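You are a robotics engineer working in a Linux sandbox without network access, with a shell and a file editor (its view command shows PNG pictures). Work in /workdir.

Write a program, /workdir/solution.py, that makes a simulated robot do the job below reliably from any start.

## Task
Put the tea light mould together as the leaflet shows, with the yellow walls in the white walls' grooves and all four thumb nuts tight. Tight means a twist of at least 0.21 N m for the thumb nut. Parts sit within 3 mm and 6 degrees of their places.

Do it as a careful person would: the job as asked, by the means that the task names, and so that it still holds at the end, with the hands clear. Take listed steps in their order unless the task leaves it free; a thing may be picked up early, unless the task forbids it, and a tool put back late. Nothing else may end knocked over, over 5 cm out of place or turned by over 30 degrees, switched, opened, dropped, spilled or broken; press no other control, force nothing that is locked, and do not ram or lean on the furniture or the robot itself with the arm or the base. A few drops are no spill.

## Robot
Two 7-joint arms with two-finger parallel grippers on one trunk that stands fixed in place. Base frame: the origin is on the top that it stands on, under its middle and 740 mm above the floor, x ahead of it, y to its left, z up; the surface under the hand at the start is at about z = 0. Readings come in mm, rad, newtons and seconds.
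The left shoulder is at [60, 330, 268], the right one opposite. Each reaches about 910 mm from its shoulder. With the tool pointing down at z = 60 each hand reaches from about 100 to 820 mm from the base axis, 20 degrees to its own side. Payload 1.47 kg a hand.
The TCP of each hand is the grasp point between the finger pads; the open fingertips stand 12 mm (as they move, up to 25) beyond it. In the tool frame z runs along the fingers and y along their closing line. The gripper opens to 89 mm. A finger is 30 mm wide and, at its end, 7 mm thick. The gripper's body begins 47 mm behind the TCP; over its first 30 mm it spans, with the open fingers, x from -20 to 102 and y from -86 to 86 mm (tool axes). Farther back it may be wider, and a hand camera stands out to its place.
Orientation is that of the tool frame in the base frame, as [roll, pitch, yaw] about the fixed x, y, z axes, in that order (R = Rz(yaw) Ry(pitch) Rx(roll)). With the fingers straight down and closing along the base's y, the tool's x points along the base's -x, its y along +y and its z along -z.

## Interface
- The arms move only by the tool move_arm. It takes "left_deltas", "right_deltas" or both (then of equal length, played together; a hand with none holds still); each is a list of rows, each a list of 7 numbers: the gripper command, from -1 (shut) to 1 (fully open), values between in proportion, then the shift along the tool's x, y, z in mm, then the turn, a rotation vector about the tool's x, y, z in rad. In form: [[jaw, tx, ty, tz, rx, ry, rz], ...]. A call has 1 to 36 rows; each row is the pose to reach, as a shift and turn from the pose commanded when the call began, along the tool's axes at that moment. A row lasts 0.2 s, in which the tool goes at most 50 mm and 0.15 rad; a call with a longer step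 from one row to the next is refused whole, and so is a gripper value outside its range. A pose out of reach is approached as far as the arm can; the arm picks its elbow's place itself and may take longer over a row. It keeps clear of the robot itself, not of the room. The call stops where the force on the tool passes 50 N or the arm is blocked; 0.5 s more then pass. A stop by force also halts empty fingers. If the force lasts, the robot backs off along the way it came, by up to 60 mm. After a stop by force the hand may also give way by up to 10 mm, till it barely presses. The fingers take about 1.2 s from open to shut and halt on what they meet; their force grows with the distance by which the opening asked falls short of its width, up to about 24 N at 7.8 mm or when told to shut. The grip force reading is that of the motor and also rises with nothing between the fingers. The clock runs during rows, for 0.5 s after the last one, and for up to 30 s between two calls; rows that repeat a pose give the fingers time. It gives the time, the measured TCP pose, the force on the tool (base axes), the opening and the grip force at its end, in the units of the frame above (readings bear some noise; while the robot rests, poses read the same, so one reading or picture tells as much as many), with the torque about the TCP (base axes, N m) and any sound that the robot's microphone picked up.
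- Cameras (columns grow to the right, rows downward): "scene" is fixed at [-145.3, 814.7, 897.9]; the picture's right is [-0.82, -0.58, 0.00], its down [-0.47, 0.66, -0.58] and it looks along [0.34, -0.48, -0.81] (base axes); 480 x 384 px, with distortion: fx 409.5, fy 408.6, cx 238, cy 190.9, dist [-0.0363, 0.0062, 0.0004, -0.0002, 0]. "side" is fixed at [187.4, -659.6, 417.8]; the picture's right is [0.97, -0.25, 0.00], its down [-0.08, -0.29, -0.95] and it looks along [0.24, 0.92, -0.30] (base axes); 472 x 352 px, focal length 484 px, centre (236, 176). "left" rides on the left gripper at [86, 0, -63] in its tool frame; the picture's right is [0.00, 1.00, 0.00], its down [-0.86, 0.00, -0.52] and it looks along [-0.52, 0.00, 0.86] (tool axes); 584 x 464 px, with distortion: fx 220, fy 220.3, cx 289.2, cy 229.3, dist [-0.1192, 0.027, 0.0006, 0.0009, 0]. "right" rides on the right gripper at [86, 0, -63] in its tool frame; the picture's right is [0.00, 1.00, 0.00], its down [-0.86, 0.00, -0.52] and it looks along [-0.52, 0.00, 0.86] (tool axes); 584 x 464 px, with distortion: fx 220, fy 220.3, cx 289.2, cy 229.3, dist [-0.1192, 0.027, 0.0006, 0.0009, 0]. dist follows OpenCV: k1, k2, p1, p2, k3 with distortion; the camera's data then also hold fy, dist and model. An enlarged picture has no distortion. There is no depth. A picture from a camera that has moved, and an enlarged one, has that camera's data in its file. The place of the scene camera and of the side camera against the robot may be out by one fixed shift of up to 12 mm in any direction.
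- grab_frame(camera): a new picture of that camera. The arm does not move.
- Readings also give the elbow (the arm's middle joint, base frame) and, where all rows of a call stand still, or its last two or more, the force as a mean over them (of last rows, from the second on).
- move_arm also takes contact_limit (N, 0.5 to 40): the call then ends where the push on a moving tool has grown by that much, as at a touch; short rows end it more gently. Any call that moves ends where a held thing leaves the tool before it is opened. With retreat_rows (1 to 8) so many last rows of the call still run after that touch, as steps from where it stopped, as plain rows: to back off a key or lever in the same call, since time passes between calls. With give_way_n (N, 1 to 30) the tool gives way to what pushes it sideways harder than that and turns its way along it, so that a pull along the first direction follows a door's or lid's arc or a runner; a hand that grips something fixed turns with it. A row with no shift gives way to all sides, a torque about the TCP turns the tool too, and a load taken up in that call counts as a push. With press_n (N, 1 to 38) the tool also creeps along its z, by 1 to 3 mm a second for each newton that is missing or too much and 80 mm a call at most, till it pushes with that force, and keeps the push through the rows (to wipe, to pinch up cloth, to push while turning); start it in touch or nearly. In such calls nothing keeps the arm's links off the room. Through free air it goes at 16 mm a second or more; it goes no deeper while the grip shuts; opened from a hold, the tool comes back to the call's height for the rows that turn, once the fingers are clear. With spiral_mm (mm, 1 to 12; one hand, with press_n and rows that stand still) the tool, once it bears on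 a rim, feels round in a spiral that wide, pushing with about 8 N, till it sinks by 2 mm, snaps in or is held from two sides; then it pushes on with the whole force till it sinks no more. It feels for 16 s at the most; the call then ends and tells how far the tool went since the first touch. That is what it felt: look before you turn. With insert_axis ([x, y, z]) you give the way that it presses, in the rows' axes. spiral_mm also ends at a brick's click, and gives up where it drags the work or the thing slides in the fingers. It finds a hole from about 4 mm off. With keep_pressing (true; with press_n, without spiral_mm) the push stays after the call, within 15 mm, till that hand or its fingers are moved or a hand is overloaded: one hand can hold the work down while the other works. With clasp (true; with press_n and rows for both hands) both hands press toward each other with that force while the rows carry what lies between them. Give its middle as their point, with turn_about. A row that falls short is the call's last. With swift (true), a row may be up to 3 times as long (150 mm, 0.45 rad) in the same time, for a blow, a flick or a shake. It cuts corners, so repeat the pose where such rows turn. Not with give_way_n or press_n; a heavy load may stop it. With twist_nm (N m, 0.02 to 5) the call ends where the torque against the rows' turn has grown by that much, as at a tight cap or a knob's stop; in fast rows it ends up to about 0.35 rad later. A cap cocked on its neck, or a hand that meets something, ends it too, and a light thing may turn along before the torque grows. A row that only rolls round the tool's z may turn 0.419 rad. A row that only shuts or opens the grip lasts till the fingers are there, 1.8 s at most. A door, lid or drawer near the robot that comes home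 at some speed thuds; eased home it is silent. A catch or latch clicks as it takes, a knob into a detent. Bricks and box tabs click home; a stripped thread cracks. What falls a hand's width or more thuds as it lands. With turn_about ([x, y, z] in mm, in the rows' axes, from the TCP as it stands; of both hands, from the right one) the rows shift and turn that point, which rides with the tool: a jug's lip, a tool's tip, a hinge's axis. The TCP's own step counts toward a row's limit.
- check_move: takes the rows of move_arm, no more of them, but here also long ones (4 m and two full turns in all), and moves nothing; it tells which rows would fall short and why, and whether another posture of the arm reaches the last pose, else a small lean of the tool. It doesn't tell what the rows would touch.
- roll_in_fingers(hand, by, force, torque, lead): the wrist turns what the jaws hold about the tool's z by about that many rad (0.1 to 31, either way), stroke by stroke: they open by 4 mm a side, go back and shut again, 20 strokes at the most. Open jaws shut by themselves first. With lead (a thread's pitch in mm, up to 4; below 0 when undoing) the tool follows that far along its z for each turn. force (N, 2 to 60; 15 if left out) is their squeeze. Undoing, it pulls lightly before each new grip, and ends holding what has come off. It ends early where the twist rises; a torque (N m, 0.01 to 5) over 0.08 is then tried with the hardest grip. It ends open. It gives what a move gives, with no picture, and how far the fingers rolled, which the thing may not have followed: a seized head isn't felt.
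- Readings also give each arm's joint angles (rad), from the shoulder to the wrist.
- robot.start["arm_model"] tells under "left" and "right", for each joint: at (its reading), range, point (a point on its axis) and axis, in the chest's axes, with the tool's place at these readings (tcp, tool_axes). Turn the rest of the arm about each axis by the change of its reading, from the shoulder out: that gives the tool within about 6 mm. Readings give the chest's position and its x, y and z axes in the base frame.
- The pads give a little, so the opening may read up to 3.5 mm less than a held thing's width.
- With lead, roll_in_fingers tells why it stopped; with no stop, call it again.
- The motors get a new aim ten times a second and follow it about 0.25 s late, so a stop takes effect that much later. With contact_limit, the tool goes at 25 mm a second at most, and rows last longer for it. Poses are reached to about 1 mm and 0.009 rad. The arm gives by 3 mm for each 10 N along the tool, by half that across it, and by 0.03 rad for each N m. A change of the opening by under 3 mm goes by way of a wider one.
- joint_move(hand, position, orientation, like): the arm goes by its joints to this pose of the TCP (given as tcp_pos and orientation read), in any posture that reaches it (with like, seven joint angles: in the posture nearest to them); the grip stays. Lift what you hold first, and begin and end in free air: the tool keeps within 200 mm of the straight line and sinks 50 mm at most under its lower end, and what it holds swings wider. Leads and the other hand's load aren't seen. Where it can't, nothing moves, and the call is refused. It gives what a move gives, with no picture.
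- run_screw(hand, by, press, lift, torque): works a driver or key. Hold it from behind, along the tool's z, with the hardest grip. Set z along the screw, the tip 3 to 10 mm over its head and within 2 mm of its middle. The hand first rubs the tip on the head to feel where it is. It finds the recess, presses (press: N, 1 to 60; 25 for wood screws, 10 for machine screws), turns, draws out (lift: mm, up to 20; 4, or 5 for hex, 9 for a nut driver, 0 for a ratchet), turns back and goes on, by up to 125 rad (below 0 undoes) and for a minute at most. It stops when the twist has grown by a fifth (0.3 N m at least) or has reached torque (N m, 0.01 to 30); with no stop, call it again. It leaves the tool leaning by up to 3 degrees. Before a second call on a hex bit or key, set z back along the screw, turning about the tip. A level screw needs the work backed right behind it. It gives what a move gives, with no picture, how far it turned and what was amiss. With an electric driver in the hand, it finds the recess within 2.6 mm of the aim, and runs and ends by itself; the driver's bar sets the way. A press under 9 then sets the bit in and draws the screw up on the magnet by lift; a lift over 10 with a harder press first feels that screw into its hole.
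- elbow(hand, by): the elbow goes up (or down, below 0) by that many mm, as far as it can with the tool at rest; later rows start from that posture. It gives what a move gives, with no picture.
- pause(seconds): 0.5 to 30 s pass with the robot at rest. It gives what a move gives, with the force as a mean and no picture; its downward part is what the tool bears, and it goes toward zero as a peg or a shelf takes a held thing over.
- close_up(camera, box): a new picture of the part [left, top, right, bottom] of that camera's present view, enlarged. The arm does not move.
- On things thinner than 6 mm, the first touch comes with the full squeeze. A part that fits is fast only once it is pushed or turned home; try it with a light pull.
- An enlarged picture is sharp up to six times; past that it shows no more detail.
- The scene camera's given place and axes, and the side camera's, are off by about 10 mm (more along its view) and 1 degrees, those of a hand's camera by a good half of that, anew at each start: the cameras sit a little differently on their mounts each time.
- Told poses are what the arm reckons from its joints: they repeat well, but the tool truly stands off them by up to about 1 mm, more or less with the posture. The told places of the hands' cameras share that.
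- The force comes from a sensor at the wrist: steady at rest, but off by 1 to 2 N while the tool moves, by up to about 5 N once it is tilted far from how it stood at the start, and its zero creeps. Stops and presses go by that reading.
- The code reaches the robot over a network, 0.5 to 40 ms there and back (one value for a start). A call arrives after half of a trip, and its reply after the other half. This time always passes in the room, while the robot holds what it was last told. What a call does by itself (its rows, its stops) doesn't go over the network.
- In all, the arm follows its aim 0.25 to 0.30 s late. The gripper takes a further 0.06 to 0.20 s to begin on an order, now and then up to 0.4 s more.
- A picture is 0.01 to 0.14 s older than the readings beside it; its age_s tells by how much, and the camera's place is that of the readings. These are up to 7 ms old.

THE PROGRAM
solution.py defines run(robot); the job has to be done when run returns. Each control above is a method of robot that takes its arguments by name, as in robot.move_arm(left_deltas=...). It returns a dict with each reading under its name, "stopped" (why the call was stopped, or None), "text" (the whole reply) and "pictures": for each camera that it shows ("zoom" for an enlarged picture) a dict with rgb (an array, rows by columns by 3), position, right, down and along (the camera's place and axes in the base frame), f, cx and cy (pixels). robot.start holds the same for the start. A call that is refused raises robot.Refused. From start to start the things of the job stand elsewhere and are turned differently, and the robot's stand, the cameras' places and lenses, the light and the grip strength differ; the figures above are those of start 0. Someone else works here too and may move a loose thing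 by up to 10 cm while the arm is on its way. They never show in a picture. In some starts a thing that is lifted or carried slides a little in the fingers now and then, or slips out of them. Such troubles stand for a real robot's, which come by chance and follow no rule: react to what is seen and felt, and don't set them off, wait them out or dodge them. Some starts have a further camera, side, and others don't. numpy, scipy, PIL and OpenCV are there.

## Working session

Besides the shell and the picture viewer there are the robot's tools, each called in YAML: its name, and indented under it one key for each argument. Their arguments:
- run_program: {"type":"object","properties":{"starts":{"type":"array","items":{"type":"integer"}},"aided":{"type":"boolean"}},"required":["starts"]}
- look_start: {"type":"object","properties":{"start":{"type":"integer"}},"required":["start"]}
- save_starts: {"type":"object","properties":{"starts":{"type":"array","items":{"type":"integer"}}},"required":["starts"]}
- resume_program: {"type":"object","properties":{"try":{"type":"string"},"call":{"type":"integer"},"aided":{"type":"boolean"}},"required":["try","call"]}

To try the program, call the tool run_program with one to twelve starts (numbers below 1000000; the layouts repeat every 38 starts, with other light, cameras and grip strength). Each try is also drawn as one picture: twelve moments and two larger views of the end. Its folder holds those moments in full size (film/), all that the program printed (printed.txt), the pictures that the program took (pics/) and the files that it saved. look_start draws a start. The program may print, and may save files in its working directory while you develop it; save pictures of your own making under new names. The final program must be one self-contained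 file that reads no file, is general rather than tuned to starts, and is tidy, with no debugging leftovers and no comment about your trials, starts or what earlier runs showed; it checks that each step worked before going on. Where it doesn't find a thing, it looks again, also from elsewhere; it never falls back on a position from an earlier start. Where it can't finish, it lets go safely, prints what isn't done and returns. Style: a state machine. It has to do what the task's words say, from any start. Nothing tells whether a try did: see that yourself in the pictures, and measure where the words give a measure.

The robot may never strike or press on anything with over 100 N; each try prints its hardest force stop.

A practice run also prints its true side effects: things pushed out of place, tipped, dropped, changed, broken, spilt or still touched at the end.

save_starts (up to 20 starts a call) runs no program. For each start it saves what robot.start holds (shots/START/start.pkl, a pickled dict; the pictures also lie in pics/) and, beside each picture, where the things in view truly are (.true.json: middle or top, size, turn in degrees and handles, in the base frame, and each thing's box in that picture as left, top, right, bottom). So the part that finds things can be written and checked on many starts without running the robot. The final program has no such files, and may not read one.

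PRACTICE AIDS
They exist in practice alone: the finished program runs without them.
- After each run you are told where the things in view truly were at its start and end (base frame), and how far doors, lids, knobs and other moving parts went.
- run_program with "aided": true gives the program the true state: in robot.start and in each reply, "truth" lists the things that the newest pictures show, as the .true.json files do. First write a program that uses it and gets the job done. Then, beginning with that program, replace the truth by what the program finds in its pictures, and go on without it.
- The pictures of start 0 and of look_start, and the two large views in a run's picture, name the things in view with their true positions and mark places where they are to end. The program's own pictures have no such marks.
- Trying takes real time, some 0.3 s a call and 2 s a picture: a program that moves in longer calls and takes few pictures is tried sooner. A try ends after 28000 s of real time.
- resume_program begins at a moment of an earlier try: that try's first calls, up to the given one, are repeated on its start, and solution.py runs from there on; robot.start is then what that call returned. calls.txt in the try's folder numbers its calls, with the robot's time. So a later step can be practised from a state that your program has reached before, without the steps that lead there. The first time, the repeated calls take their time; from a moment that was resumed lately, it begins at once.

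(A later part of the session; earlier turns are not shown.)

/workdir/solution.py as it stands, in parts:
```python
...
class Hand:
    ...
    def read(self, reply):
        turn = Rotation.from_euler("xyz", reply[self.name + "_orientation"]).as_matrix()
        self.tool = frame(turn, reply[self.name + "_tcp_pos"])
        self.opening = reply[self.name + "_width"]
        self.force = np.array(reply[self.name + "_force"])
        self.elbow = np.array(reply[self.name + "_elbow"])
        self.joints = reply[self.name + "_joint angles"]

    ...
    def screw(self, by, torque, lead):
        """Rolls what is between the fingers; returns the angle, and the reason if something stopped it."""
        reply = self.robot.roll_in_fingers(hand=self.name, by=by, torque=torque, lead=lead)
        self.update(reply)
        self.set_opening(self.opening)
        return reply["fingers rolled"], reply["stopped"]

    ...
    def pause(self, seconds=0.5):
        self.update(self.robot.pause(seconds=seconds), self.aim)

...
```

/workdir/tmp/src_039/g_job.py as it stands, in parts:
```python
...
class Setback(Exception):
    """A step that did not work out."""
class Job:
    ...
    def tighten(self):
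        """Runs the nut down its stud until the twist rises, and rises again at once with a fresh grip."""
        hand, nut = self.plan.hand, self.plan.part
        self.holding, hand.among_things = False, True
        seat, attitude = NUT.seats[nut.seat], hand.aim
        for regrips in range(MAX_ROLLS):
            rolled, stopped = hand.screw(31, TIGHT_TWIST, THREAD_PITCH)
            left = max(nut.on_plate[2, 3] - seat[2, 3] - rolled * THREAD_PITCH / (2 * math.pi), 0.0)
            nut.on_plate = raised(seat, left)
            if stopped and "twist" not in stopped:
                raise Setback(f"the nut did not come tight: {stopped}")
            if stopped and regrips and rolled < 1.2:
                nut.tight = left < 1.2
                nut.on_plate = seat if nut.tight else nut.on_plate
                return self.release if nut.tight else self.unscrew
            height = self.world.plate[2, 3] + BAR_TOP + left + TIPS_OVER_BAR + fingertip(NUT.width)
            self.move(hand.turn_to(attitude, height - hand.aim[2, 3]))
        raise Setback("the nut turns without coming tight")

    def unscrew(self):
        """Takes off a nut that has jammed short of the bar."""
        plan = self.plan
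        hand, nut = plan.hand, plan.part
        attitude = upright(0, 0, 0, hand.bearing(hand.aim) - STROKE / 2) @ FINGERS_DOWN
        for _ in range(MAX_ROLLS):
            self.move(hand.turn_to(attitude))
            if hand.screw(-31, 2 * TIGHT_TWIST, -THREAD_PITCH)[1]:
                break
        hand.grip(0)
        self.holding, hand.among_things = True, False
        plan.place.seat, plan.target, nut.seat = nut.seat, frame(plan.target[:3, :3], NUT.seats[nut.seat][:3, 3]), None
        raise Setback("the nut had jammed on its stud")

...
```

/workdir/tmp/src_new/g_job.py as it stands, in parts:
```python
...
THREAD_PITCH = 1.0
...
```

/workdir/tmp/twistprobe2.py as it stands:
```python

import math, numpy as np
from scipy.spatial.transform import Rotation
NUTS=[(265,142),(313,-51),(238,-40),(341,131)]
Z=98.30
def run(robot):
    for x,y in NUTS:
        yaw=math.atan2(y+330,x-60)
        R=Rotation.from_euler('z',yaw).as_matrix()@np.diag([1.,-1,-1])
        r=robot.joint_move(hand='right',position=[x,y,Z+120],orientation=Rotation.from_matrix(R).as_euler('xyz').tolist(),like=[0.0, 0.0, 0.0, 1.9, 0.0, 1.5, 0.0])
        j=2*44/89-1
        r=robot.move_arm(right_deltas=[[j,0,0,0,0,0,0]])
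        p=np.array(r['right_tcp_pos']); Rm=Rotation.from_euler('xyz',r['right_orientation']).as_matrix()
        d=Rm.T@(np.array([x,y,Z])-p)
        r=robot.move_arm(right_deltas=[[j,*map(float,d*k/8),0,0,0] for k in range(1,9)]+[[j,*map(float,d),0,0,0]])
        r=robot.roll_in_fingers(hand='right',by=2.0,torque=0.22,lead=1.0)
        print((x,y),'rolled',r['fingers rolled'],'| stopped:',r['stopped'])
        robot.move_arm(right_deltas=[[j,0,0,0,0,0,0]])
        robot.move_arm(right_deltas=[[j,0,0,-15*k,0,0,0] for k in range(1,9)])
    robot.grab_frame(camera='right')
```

```bash
cd /workdir; sed -n '/^def nut_shape/,/^$/p' solution.py; python3 - <<'EOF'
s=open('tmp/twistprobe2.py').read()
i=s.index("        r=robot.roll_in_fingers"); j=s.index("        robot.move_arm(right_deltas=[[j,0,0,0,0,0,0]])\n        robot.move_arm(right_deltas=[[j,0,0,-15")
s=s[:i]+'''        def yaw_now():
            t=robot.grab_frame(camera='right')['truth']
            t=t['things'] if isinstance(t,dict) else t
            n=[k for k in t if k['name']=='thumb nut' and math.hypot(k['centre'][0]-x,k['centre'][1]-y)<8]
            return n[0]['yaw'] if n else None
        print((x,y),'nut yaw before',yaw_now(),'hand yaw %.1f'%math.degrees(yaw))
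        for tq in (0.1,0.16,0.21,0.26,0.3,0.4,0.5):
            r=robot.roll_in_fingers(hand='right',by=2.0,torque=tq,lead=1.0)
            print('   limit',tq,'rolled',r['fingers rolled'],'nut yaw',yaw_now(),'hand yaw %.1f'%math.degrees(r['right_orientation'][2]),'|',(r['stopped'] or '')[:30])
'''+s[j:]
open('tmp/twistprobe3.py','w').write(s)
EOF
cp tmp/twistprobe3.py solution.py; python3 -m py_compile solution.py
```

```text
def nut_shape():
    """A knob on a narrow brass hub."""
    shape = Shape(DARK).prism(polygon(13.7, 36), -3.5, 7.5, DARK, 3.0, smooth=True).post((0, 0), 7, -7.5, -3.5)
    return shape.hole((0, 0), 3.1, 7.5)
```

resume_program:
  try: "040_start218"
  call: 491
  aided: true

```text
start 218: the program ran to its end; ended at 1954 s after 81 calls; force stops 0; side effects: none; picture: runs/043_start218/film.png
truly, at the start (base frame, mm): mould plate middle [293.0, 44.0, 39.0], turned -97.0 degrees; mould core middle [139.0, -34.0, 10.0], turned -16.0 degrees; long mould wall middle [226.0, 406.0, 20.0], turned -1.0 degrees; short mould wall middle [335.0, 248.0, 20.0], turned 74.0 degrees; clamp bar middle [270.0, -222.0, 16.0], turned -93.0 degrees; mould core middle [450.0, -169.0, 10.0], turned 15.0 degrees; long mould wall middle [300.0, 348.0, 20.0], turned 173.0 degrees; short mould wall middle [523.0, 381.0, 20.0], turned 1.0 degrees; clamp bar middle [267.0, -296.0, 16.0], turned -93.0 degrees; thumb nut middle [453.0, -328.0, 8.0], turned 91.0 degrees; thumb nut middle [443.0, -37.0, 8.0], turned -138.0 degrees; thumb nut middle [439.0, -238.0, 8.0], turned 160.0 degrees; thumb nut middle [420.0, 43.0, 8.0], turned -151.0 degrees; mould leaflet middle [630.0, 65.0, 133.0], turned -90.0 degrees; clamp bar rest middle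 [269.0, -259.0, 6.0], turned -93.0 degrees
truly, at the end (base frame, mm): mould plate middle [289.0, 45.0, 39.0], turned -99.0 degrees; mould core middle [294.0, 79.0, 30.0], turned -10.0 degrees; long mould wall middle [251.0, 51.0, 40.0], turned -99.0 degrees; short mould wall middle [300.0, 121.0, 40.0], turned 81.0 degrees; clamp bar middle [275.0, -45.0, 64.0], turned -99.0 degrees; mould core middle [284.0, 12.0, 30.0], turned 6.0 degrees; long mould wall middle [327.0, 39.0, 40.0], turned 81.0 degrees; short mould wall middle [277.0, -30.0, 40.0], turned -99.0 degrees; clamp bar middle [304.0, 137.0, 64.0], turned -99.0 degrees; thumb nut middle [266.0, 142.0, 75.0], turned 111.0 degrees; thumb nut middle [313.0, -51.0, 75.0], turned 165.0 degrees; thumb nut middle [238.0, -40.0, 75.0], turned 40.0 degrees; thumb nut middle [341.0, 131.0, 75.0], turned 161.0 degrees; mould leaflet middle [630.0, 65.0, 133.0], turned -90.0 degrees; clamp bar rest middle [269.0, -259.0, 6.0], turned -93.0 degrees
42) nut yaw before 114.0 hand yaw 66.5
   limit 0.1 rolled 0.017 nut yaw 114.0 hand yaw 65.9 | the twist at the wrist rose to
   limit 0.16 rolled 0.262 nut yaw 114.0 hand yaw 46.2 | the twist at the wrist rose to
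   limit 0.21 rolled 0.017 nut yaw 113.0 hand yaw 45.5 | the twist at the wrist rose to
   limit 0.26 rolled 0.017 nut yaw 113.0 hand yaw 44.8 | the twist at the wrist rose to
   limit 0.3 rolled 0.017 nut yaw 112.0 hand yaw 43.7 | the twist at the wrist rose to
   limit 0.4 rolled 0.017 nut yaw 112.0 hand yaw 42.8 | the twist at the wrist rose to
   limit 0.5 rolled 2.007 nut yaw 111.0 hand yaw -72.0 | 
(313, -51) nut yaw before -176.0 hand yaw 47.8
   limit 0.1 rolled 0.017 nut yaw -167.0 hand yaw 47.7 | the twist at the wrist rose to
   limit 0.16 rolled 0.192 nut yaw -172.0 hand yaw 30.8 | the twist at the wrist rose to
   limit 0.21 rolled 0.017 nut yaw -174.0 hand yaw 28.4 | the twist at the wrist rose to
   limit 0.26 rolled 0.017 nut yaw -177.0 hand yaw 25.3 | the twist at the wrist rose to
   limit 0.3 rolled 0.017 nut yaw 170.0 hand yaw 12.9 | the twist at the wrist rose to
   limit 0.4 rolled 0.017 nut yaw 167.0 hand yaw 8.8 | the twist at the wrist rose to
   limit 0.5 rolled 2.007 nut yaw 165.0 hand yaw -105.6 | 
(238, -40) nut yaw before 53.0 hand yaw 58.5
   limit 0.1 rolled 0.0 nut yaw 53.0 hand yaw 58.9 | the twist at the wrist rose to
   limit 0.16 rolled 0.524 nut yaw 49.0 hand yaw 56.5 | the twist at the wrist rose to
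   limit 0.21 rolled 0.506 nut yaw 47.0 hand yaw 24.8 | the twist at the wrist rose to
   limit 0.26 rolled 0.017 nut yaw 45.0 hand yaw 23.2 | the twist at the wrist rose to
   limit 0.3 rolled 0.017 nut yaw 43.0 hand yaw 21.2 | the twist at the wrist rose to
   limit 0.4 rolled 0.017 nut yaw 41.0 hand yaw 16.7 | the twist at the wrist rose to
   limit 0.5 rolled 2.007 nut yaw 40.0 hand yaw -97.6 | 
(341, 131) nut yaw before 173.0 hand yaw 58.6
   limit 0.1 rolled 0.0 nut yaw 171.0 hand yaw 58.7 | the twist at the wrist rose to
   limit 0.16 rolled 0.0 nut yaw 170.0 hand yaw 57.8 | the twist at the wrist rose to
   limit 0.21 rolled 0.017 nut yaw 168.0 hand yaw 56.1 | the twist at the wrist rose to
   limit 0.26 rolled 0.017 nut yaw 165.0 hand yaw 53.5 | the twist at the wrist rose to
   limit 0.3 rolled 0.017 nut yaw 163.0 hand yaw 50.9 | the twist at the wrist rose to
   limit 0.4 rolled 0.017 nut yaw 162.0 hand yaw 47.8 | the twist at the wrist rose to
   limit 0.5 rolled 2.007 nut yaw 161.0 hand yaw -66.7 |
```

```bash
cd /workdir; cp tmp/solution_039.py solution.py; cmp solution.py runs/040_start223/solution.py && echo restored
```

```text
restored
```

```bash
cd /workdir; python3 - <<'EOF'
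s=open('tmp/twistprobe2.py').read()
s=s.replace("NUTS=[(265,142),(313,-51),(238,-40),(341,131)]","NUTS=[(341,131),(313,-51),(238,-40)]")
i=s.index("        r=robot.roll_in_fingers"); j=s.index("        robot.move_arm(right_deltas=[[j,0,0,0,0,0,0]])\n        robot.move_arm(right_deltas=[[j,0,0,-15")
s=s[:i]+'''        def yaw_now():
            t=robot.grab_frame(camera='right')['truth']
            t=t['things'] if isinstance(t,dict) else t
            n=[k for k in t if k['name']=='thumb nut' and math.hypot(k['centre'][0]-x,k['centre'][1]-y)<8]
            return n[0]['yaw'] if n else None
        hy=lambda r: math.degrees(r['right_orientation'][2])
        y0=yaw_now()
        r=robot.roll_in_fingers(hand='right',by=-0.9,torque=0.7,lead=-1.0)
        r=robot.move_arm(right_deltas=[[j,0,0,0,0,0,0]])
        y1=yaw_now()
        d=math.radians((y1-hy(r)-22.5+22.5)%45-22.5)
        r=robot.move_arm(right_deltas=[[j,0,0,0,0,0,-d*k/4] for k in range(1,5)])
        zs=[robot.pause(seconds=0.5)['right_torque'][2] for k in range(6)]
        z=np.mean(zs); h1=hy(r)
        r=robot.move_arm(right_deltas=[[-1,0,0,0,0,0,0]])
        rows=[]
        for k in range(36):
            r=robot.move_arm(right_deltas=[[-1,0,0,0,0,0,0.022],[-1,0,0,0,0,0,0.044]])
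            p=robot.pause(seconds=0.5)
            rel=((y1+hy(r)-h1)-y0+180)%360-180
            rows.append((round(-rel),round(r['right_torque'][2]-z,2),round(p['right_torque'][2]-z,2),r['right_width']))
            if r['right_width']>rows[0][3]+0.8: break
        y2=yaw_now()
        print((x,y),'left at',y0,'undone to',y1,'end',y2,'zero',np.round(zs,2).tolist())
        print(' '.join('%d:%.2f/%.2f'%q[:3] for q in rows),'w',rows[0][3],rows[-1][3])
'''+s[j:]
open('tmp/twistprobe4.py','w').write(s)
EOF
cp tmp/twistprobe4.py solution.py; python3 -m py_compile solution.py
```

```text
(no output)
```

resume_program:
  try: "040_start218"
  call: 491
  aided: true

```text
start 218: the program ran to its end; ended at 1797 s after 193 calls; force stops 0; side effects: none; picture: runs/044_start218/film.png
truly, at the start (base frame, mm): mould plate middle [293.0, 44.0, 39.0], turned -97.0 degrees; mould core middle [139.0, -34.0, 10.0], turned -16.0 degrees; long mould wall middle [226.0, 406.0, 20.0], turned -1.0 degrees; short mould wall middle [335.0, 248.0, 20.0], turned 74.0 degrees; clamp bar middle [270.0, -222.0, 16.0], turned -93.0 degrees; mould core middle [450.0, -169.0, 10.0], turned 15.0 degrees; long mould wall middle [300.0, 348.0, 20.0], turned 173.0 degrees; short mould wall middle [523.0, 381.0, 20.0], turned 1.0 degrees; clamp bar middle [267.0, -296.0, 16.0], turned -93.0 degrees; thumb nut middle [453.0, -328.0, 8.0], turned 91.0 degrees; thumb nut middle [443.0, -37.0, 8.0], turned -138.0 degrees; thumb nut middle [439.0, -238.0, 8.0], turned 160.0 degrees; thumb nut middle [420.0, 43.0, 8.0], turned -151.0 degrees; mould leaflet middle [630.0, 65.0, 133.0], turned -90.0 degrees; clamp bar rest middle [269.0, -259.0, 6.0], turned -93.0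 degrees
truly, at the end (base frame, mm): mould plate middle [289.0, 45.0, 39.0], turned -99.0 degrees; mould core middle [294.0, 79.0, 30.0], turned -10.0 degrees; long mould wall middle [251.0, 51.0, 40.0], turned -99.0 degrees; short mould wall middle [300.0, 121.0, 40.0], turned 81.0 degrees; clamp bar middle [275.0, -45.0, 64.0], turned -99.0 degrees; mould core middle [284.0, 12.0, 30.0], turned 6.0 degrees; long mould wall middle [327.0, 39.0, 40.0], turned 81.0 degrees; short mould wall middle [277.0, -30.0, 40.0], turned -99.0 degrees; clamp bar middle [304.0, 137.0, 64.0], turned -99.0 degrees; thumb nut middle [266.0, 142.0, 75.0], turned 114.0 degrees; thumb nut middle [313.0, -51.0, 75.0], turned 168.0 degrees; thumb nut middle [237.0, -40.0, 75.0], turned 43.0 degrees; thumb nut middle [341.0, 130.0, 75.0], turned 164.0 degrees; clamp bar rest middle [269.0, -259.0, 6.0], turned -93.0 degrees; mould leaflet middle [630.0, 65.0, 133.0], turned -90.0 degrees
(341, 131) left at 173.0 undone to -137.0 end 164.0 zero [-0.02, -0.02, -0.02, -0.02, -0.02, -0.02]
-47:0.03/0.02 -45:0.04/0.03 -42:0.04/0.03 -40:0.04/0.02 -37:0.05/0.04 -35:0.07/0.05 -32:0.07/0.04 -30:0.11/0.04 -27:0.12/0.06 -25:0.11/0.04 -22:0.12/0.07 -20:0.17/0.07 -18:0.12/0.08 -15:0.10/0.02 -12:0.19/0.04 -10:0.15/0.19 -8:0.23/0.11 -5:0.31/0.21 -3:0.35/0.15 0:0.38/0.26 3:0.29/0.24 5:0.33/0.23 7:0.35/0.11 10:0.46/0.22 12:0.38/0.33 15:0.35/0.13 18:0.38/0.21 w 26.1 27.3
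(313, -51) left at -175.0 undone to -148.0 end 168.0 zero [-0.01, -0.02, -0.01, -0.01, -0.01, -0.01]
-25:0.04/0.03 -22:0.06/0.03 -20:0.08/0.04 -17:0.08/0.05 -15:0.12/0.05 -12:0.12/0.08 -10:0.15/0.07 -7:0.18/0.08 -5:0.22/0.11 -2:0.28/0.09 0:0.17/0.04 3:0.28/-0.02 5:0.36/0.03 8:0.40/0.12 10:0.43/0.27 13:0.34/0.08 15:0.45/0.32 18:0.34/0.07 20:0.40/0.21 23:0.40/0.21 25:0.33/0.10 w 26.1 27.3
(238, -40) left at 53.0 undone to 87.0 end 43.0 zero [-0.02, -0.01, -0.01, -0.02, -0.02, -0.02]
-32:0.08/0.03 -29:0.08/0.05 -26:0.10/0.03 -24:0.09/0.06 -22:0.12/0.06 -19:0.11/0.06 -17:0.18/0.08 -14:0.19/0.07 -12:0.17/0.10 -9:0.19/0.13 -6:0.20/0.13 -4:0.25/-0.00 -2:0.21/0.06 1:0.32/0.26 3:0.43/0.19 6:0.44/0.10 8:0.38/0.29 11:0.43/0.32 13:0.40/0.13 16:0.39/0.12 18:0.23/0.11 w 26.1 27.3
```

```bash
cd /workdir; cp tmp/solution_039.py solution.py; cmp solution.py runs/040_start223/solution.py && echo restored; cat runs/044_start218/printed.txt
```

```text
restored
(341, 131) left at 173.0 undone to -137.0 end 164.0 zero [-0.02, -0.02, -0.02, -0.02, -0.02, -0.02]
-47:0.03/0.02 -45:0.04/0.03 -42:0.04/0.03 -40:0.04/0.02 -37:0.05/0.04 -35:0.07/0.05 -32:0.07/0.04 -30:0.11/0.04 -27:0.12/0.06 -25:0.11/0.04 -22:0.12/0.07 -20:0.17/0.07 -18:0.12/0.08 -15:0.10/0.02 -12:0.19/0.04 -10:0.15/0.19 -8:0.23/0.11 -5:0.31/0.21 -3:0.35/0.15 0:0.38/0.26 3:0.29/0.24 5:0.33/0.23 7:0.35/0.11 10:0.46/0.22 12:0.38/0.33 15:0.35/0.13 18:0.38/0.21 w 26.1 27.3
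(313, -51) left at -175.0 undone to -148.0 end 168.0 zero [-0.01, -0.02, -0.01, -0.01, -0.01, -0.01]
-25:0.04/0.03 -22:0.06/0.03 -20:0.08/0.04 -17:0.08/0.05 -15:0.12/0.05 -12:0.12/0.08 -10:0.15/0.07 -7:0.18/0.08 -5:0.22/0.11 -2:0.28/0.09 0:0.17/0.04 3:0.28/-0.02 5:0.36/0.03 8:0.40/0.12 10:0.43/0.27 13:0.34/0.08 15:0.45/0.32 18:0.34/0.07 20:0.40/0.21 23:0.40/0.21 25:0.33/0.10 w 26.1 27.3
(238, -40) left at 53.0 undone to 87.0 end 43.0 zero [-0.02, -0.01, -0.01, -0.02, -0.02, -0.02]
-32:0.08/0.03 -29:0.08/0.05 -26:0.10/0.03 -24:0.09/0.06 -22:0.12/0.06 -19:0.11/0.06 -17:0.18/0.08 -14:0.19/0.07 -12:0.17/0.10 -9:0.19/0.13 -6:0.20/0.13 -4:0.25/-0.00 -2:0.21/0.06 1:0.32/0.26 3:0.43/0.19 6:0.44/0.10 8:0.38/0.29 11:0.43/0.32 13:0.40/0.13 16:0.39/0.12 18:0.23/0.11 w 26.1 27.3
```

```bash
cd /workdir; python3 - <<'EOF'
s=open('tmp/twistprobe3.py').read()
s=s.replace("for tq in (0.1,0.16,0.21,0.26,0.3,0.4,0.5):","for by,tq in ((2.0,0.3),(0.5,0.4),(0.5,0.4),(0.5,0.4)):").replace("by=2.0,torque=tq","by=by,torque=tq")
s=s.replace("(r['stopped'] or '')[:30])","(r['stopped'] or '')[:30],[k for k in r if 'sound' in k and r[k]])")
s=s.replace("print((x,y),'nut yaw before',yaw_now(),","print((x,y),")
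open('tmp/twistprobe5.py','w').write(s)
EOF
cp tmp/twistprobe5.py solution.py; python3 -m py_compile solution.py; grep -n "TIGHT_TWIST" src/*.py
```

```text
src/g_job.py:13:TIGHT_TWIST = 0.3           # N m, with a margin over the 0.21 that is asked for
src/g_job.py:431:            rolled, stopped = hand.screw(31, TIGHT_TWIST, THREAD_PITCH)
src/g_job.py:451:            if hand.screw(-31, 2 * TIGHT_TWIST, -THREAD_PITCH)[1]:
```

resume_program:
  try: "040_start218"
  call: 491
  aided: true

```text
start 218: the program ran to its end; ended at 1813 s after 53 calls; force stops 0; side effects: none; picture: runs/045_start218/film.png
truly, at the start (base frame, mm): mould plate middle [293.0, 44.0, 39.0], turned -97.0 degrees; mould core middle [139.0, -34.0, 10.0], turned -16.0 degrees; long mould wall middle [226.0, 406.0, 20.0], turned -1.0 degrees; short mould wall middle [335.0, 248.0, 20.0], turned 74.0 degrees; clamp bar middle [270.0, -222.0, 16.0], turned -93.0 degrees; mould core middle [450.0, -169.0, 10.0], turned 15.0 degrees; long mould wall middle [300.0, 348.0, 20.0], turned 173.0 degrees; short mould wall middle [523.0, 381.0, 20.0], turned 1.0 degrees; clamp bar middle [267.0, -296.0, 16.0], turned -93.0 degrees; thumb nut middle [453.0, -328.0, 8.0], turned 91.0 degrees; thumb nut middle [443.0, -37.0, 8.0], turned -138.0 degrees; thumb nut middle [439.0, -238.0, 8.0], turned 160.0 degrees; thumb nut middle [420.0, 43.0, 8.0], turned -151.0 degrees; mould leaflet middle [630.0, 65.0, 133.0], turned -90.0 degrees; clamp bar rest middle [269.0, -259.0, 6.0], turned -93.0 degrees
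truly, at the end (base frame, mm): mould plate middle [289.0, 45.0, 39.0], turned -99.0 degrees; mould core middle [294.0, 79.0, 30.0], turned -10.0 degrees; long mould wall middle [251.0, 51.0, 40.0], turned -99.0 degrees; short mould wall middle [300.0, 121.0, 40.0], turned 81.0 degrees; clamp bar middle [275.0, -45.0, 64.0], turned -99.0 degrees; mould core middle [284.0, 12.0, 30.0], turned 6.0 degrees; long mould wall middle [327.0, 39.0, 40.0], turned 81.0 degrees; short mould wall middle [277.0, -30.0, 40.0], turned -99.0 degrees; clamp bar middle [304.0, 137.0, 64.0], turned -99.0 degrees; thumb nut middle [266.0, 142.0, 75.0], turned 112.0 degrees; thumb nut middle [313.0, -51.0, 75.0], turned 166.0 degrees; thumb nut middle [238.0, -40.0, 75.0], turned 42.0 degrees; thumb nut middle [341.0, 131.0, 75.0], turned 162.0 degrees; mould leaflet middle [630.0, 65.0, 133.0], turned -90.0 degrees; clamp bar rest middle [269.0, -259.0, 6.0], turned -93.0 degrees
(265, 142) hand yaw 66.5
   limit 0.3 rolled 0.349 nut yaw 114.0 hand yaw 44.7 | the twist at the wrist rose to []
   limit 0.4 rolled 0.506 nut yaw 113.0 hand yaw 16.3 |  []
   limit 0.4 rolled 0.506 nut yaw 113.0 hand yaw -19.9 |  []
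   limit 0.4 rolled 0.279 nut yaw 112.0 hand yaw -47.1 | the twist at the wrist rose to []
(313, -51) hand yaw 47.8
   limit 0.3 rolled 0.454 nut yaw 175.0 hand yaw 18.6 | the twist at the wrist rose to []
   limit 0.4 rolled 0.017 nut yaw 170.0 hand yaw 13.1 | the twist at the wrist rose to []
   limit 0.4 rolled 0.017 nut yaw 167.0 hand yaw 8.8 | the twist at the wrist rose to []
   limit 0.4 rolled 0.506 nut yaw 166.0 hand yaw -19.6 |  []
(238, -40) hand yaw 58.5
   limit 0.3 rolled 0.524 nut yaw 45.0 hand yaw 52.1 | the twist at the wrist rose to []
   limit 0.4 rolled 0.506 nut yaw 45.0 hand yaw 23.3 |  []
   limit 0.4 rolled 0.017 nut yaw 42.0 hand yaw 19.0 | the twist at the wrist rose to []
   limit 0.4 rolled 0.506 nut yaw 42.0 hand yaw -9.5 |  []
(341, 131) hand yaw 58.6
   limit 0.3 rolled 0.017 nut yaw 164.0 hand yaw 51.7 | the twist at the wrist rose to []
   limit 0.4 rolled 0.506 nut yaw 163.0 hand yaw 23.1 |  []
   limit 0.4 rolled 0.506 nut yaw 162.0 hand yaw -16.1 |  []
   limit 0.4 rolled 0.506 nut yaw 162.0 hand yaw -54.1 |  []
```

```bash
cd /workdir; cp tmp/solution_039.py solution.py; cmp solution.py runs/040_start223/solution.py && echo restored; sed -n 2008,2024p solution.py; grep -n "STROKE\|LEAST_ROLL" solution.py
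```

```text
restored
# ----------------------------------------------------------------------------

SURVEY_HEIGHT = 380.0
SURVEY_LINE = (560, 310, 60, -190)
SAGGED = (0.5, 0.5, 4, 0.004, 0.003, 0.012)     # how a held part may have moved, in upright axes
ASKEW = (7, 1, 5, 0.015, 0.15, 0.015)           # the same after a knock, in the tool's axes
LIFT_LIMIT = 7.0            # N; half of what would lift the plate along with a part that has jammed
SHOVE_LIMIT = 7.0           # N; too little to move the mould
TIGHT_TWIST = 0.3           # N m, with a margin over the 0.21 that is asked for
TIPS_OVER_BAR = 5.5         # while a nut is tightened; tips that rub on the bar would feign a twist
SEATING_ATTEMPTS = 3        # with one grip, before the part is put down and gripped anew
MAX_SETBACKS, MAX_STALLS, MAX_CHOICES, MAX_ROLLS = 30, 4, 100, 7


class Setback(Exception):
    """A step that did not work out."""

1304:STROKE, LEAST_ROLL = 2.62, -2.77    # how far the wrist rolls at a time to turn a nut, and where it stops
1842:        first = min(0.0, hand.roll(tool) - STROKE - LEAST_ROLL)
1843:        movers = [(gripper(42), tool @ turned(UP, first + turn)) for turn in np.linspace(0, STROKE, 6)]
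2451:        attitude = upright(0, 0, 0, hand.bearing(hand.aim) - STROKE / 2) @ FINGERS_DOWN
```

```bash
cd /workdir; python3 - <<'EOF'
p='src/g_job.py'; s=open(p).read()
a="TIGHT_TWIST = 0.3           # N m, with a margin over the 0.21 that is asked for\n"
assert s.count(a)==1
s=s.replace(a,a+"FIRM_TWIST = 0.4            # N m; about where the pads begin to slip on a nut\n")
a="                return self.release if nut.tight else self.unscrew\n"
assert s.count(a)==1
s=s.replace(a,"                return self.firm_up if nut.tight else self.unscrew\n")
a="    def unscrew(self):\n"
assert s.count(a)==1
s=s.replace(a,'''    def firm_up(self):
        """Twists the seated nut harder, going on from where the wrist stopped, with the pads still on its flats."""
        for _ in range(2):
            stopped = self.plan.hand.screw(0.5, FIRM_TWIST, THREAD_PITCH)[1]
            if stopped and "twist" not in stopped:
                raise Setback(f"the nut did not take the last twist: {stopped}")
        return self.release

'''+a)
open(p,'w').write(s)
EOF
python3 dev/build.py; diff tmp/solution_039.py solution.py; awk 'length>120' solution.py | wc -l; cp solution.py tmp/solution_046.py; cp -r src tmp/src_046
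```

```text
2573 lines
2016a2017
> FIRM_TWIST = 0.4            # N m; about where the pads begin to slip on a nut
2442c2443
<                 return self.release if nut.tight else self.unscrew
---
>                 return self.firm_up if nut.tight else self.unscrew
2445a2447,2454
> 
>     def firm_up(self):
>         """Twists the seated nut harder, going on from where the wrist stopped, with the pads still on its flats."""
>         for _ in range(2):
>             stopped = self.plan.hand.screw(0.5, FIRM_TWIST, THREAD_PITCH)[1]
>             if stopped and "twist" not in stopped:
>                 raise Setback(f"the nut did not take the last twist: {stopped}")
>         return self.release
0
```

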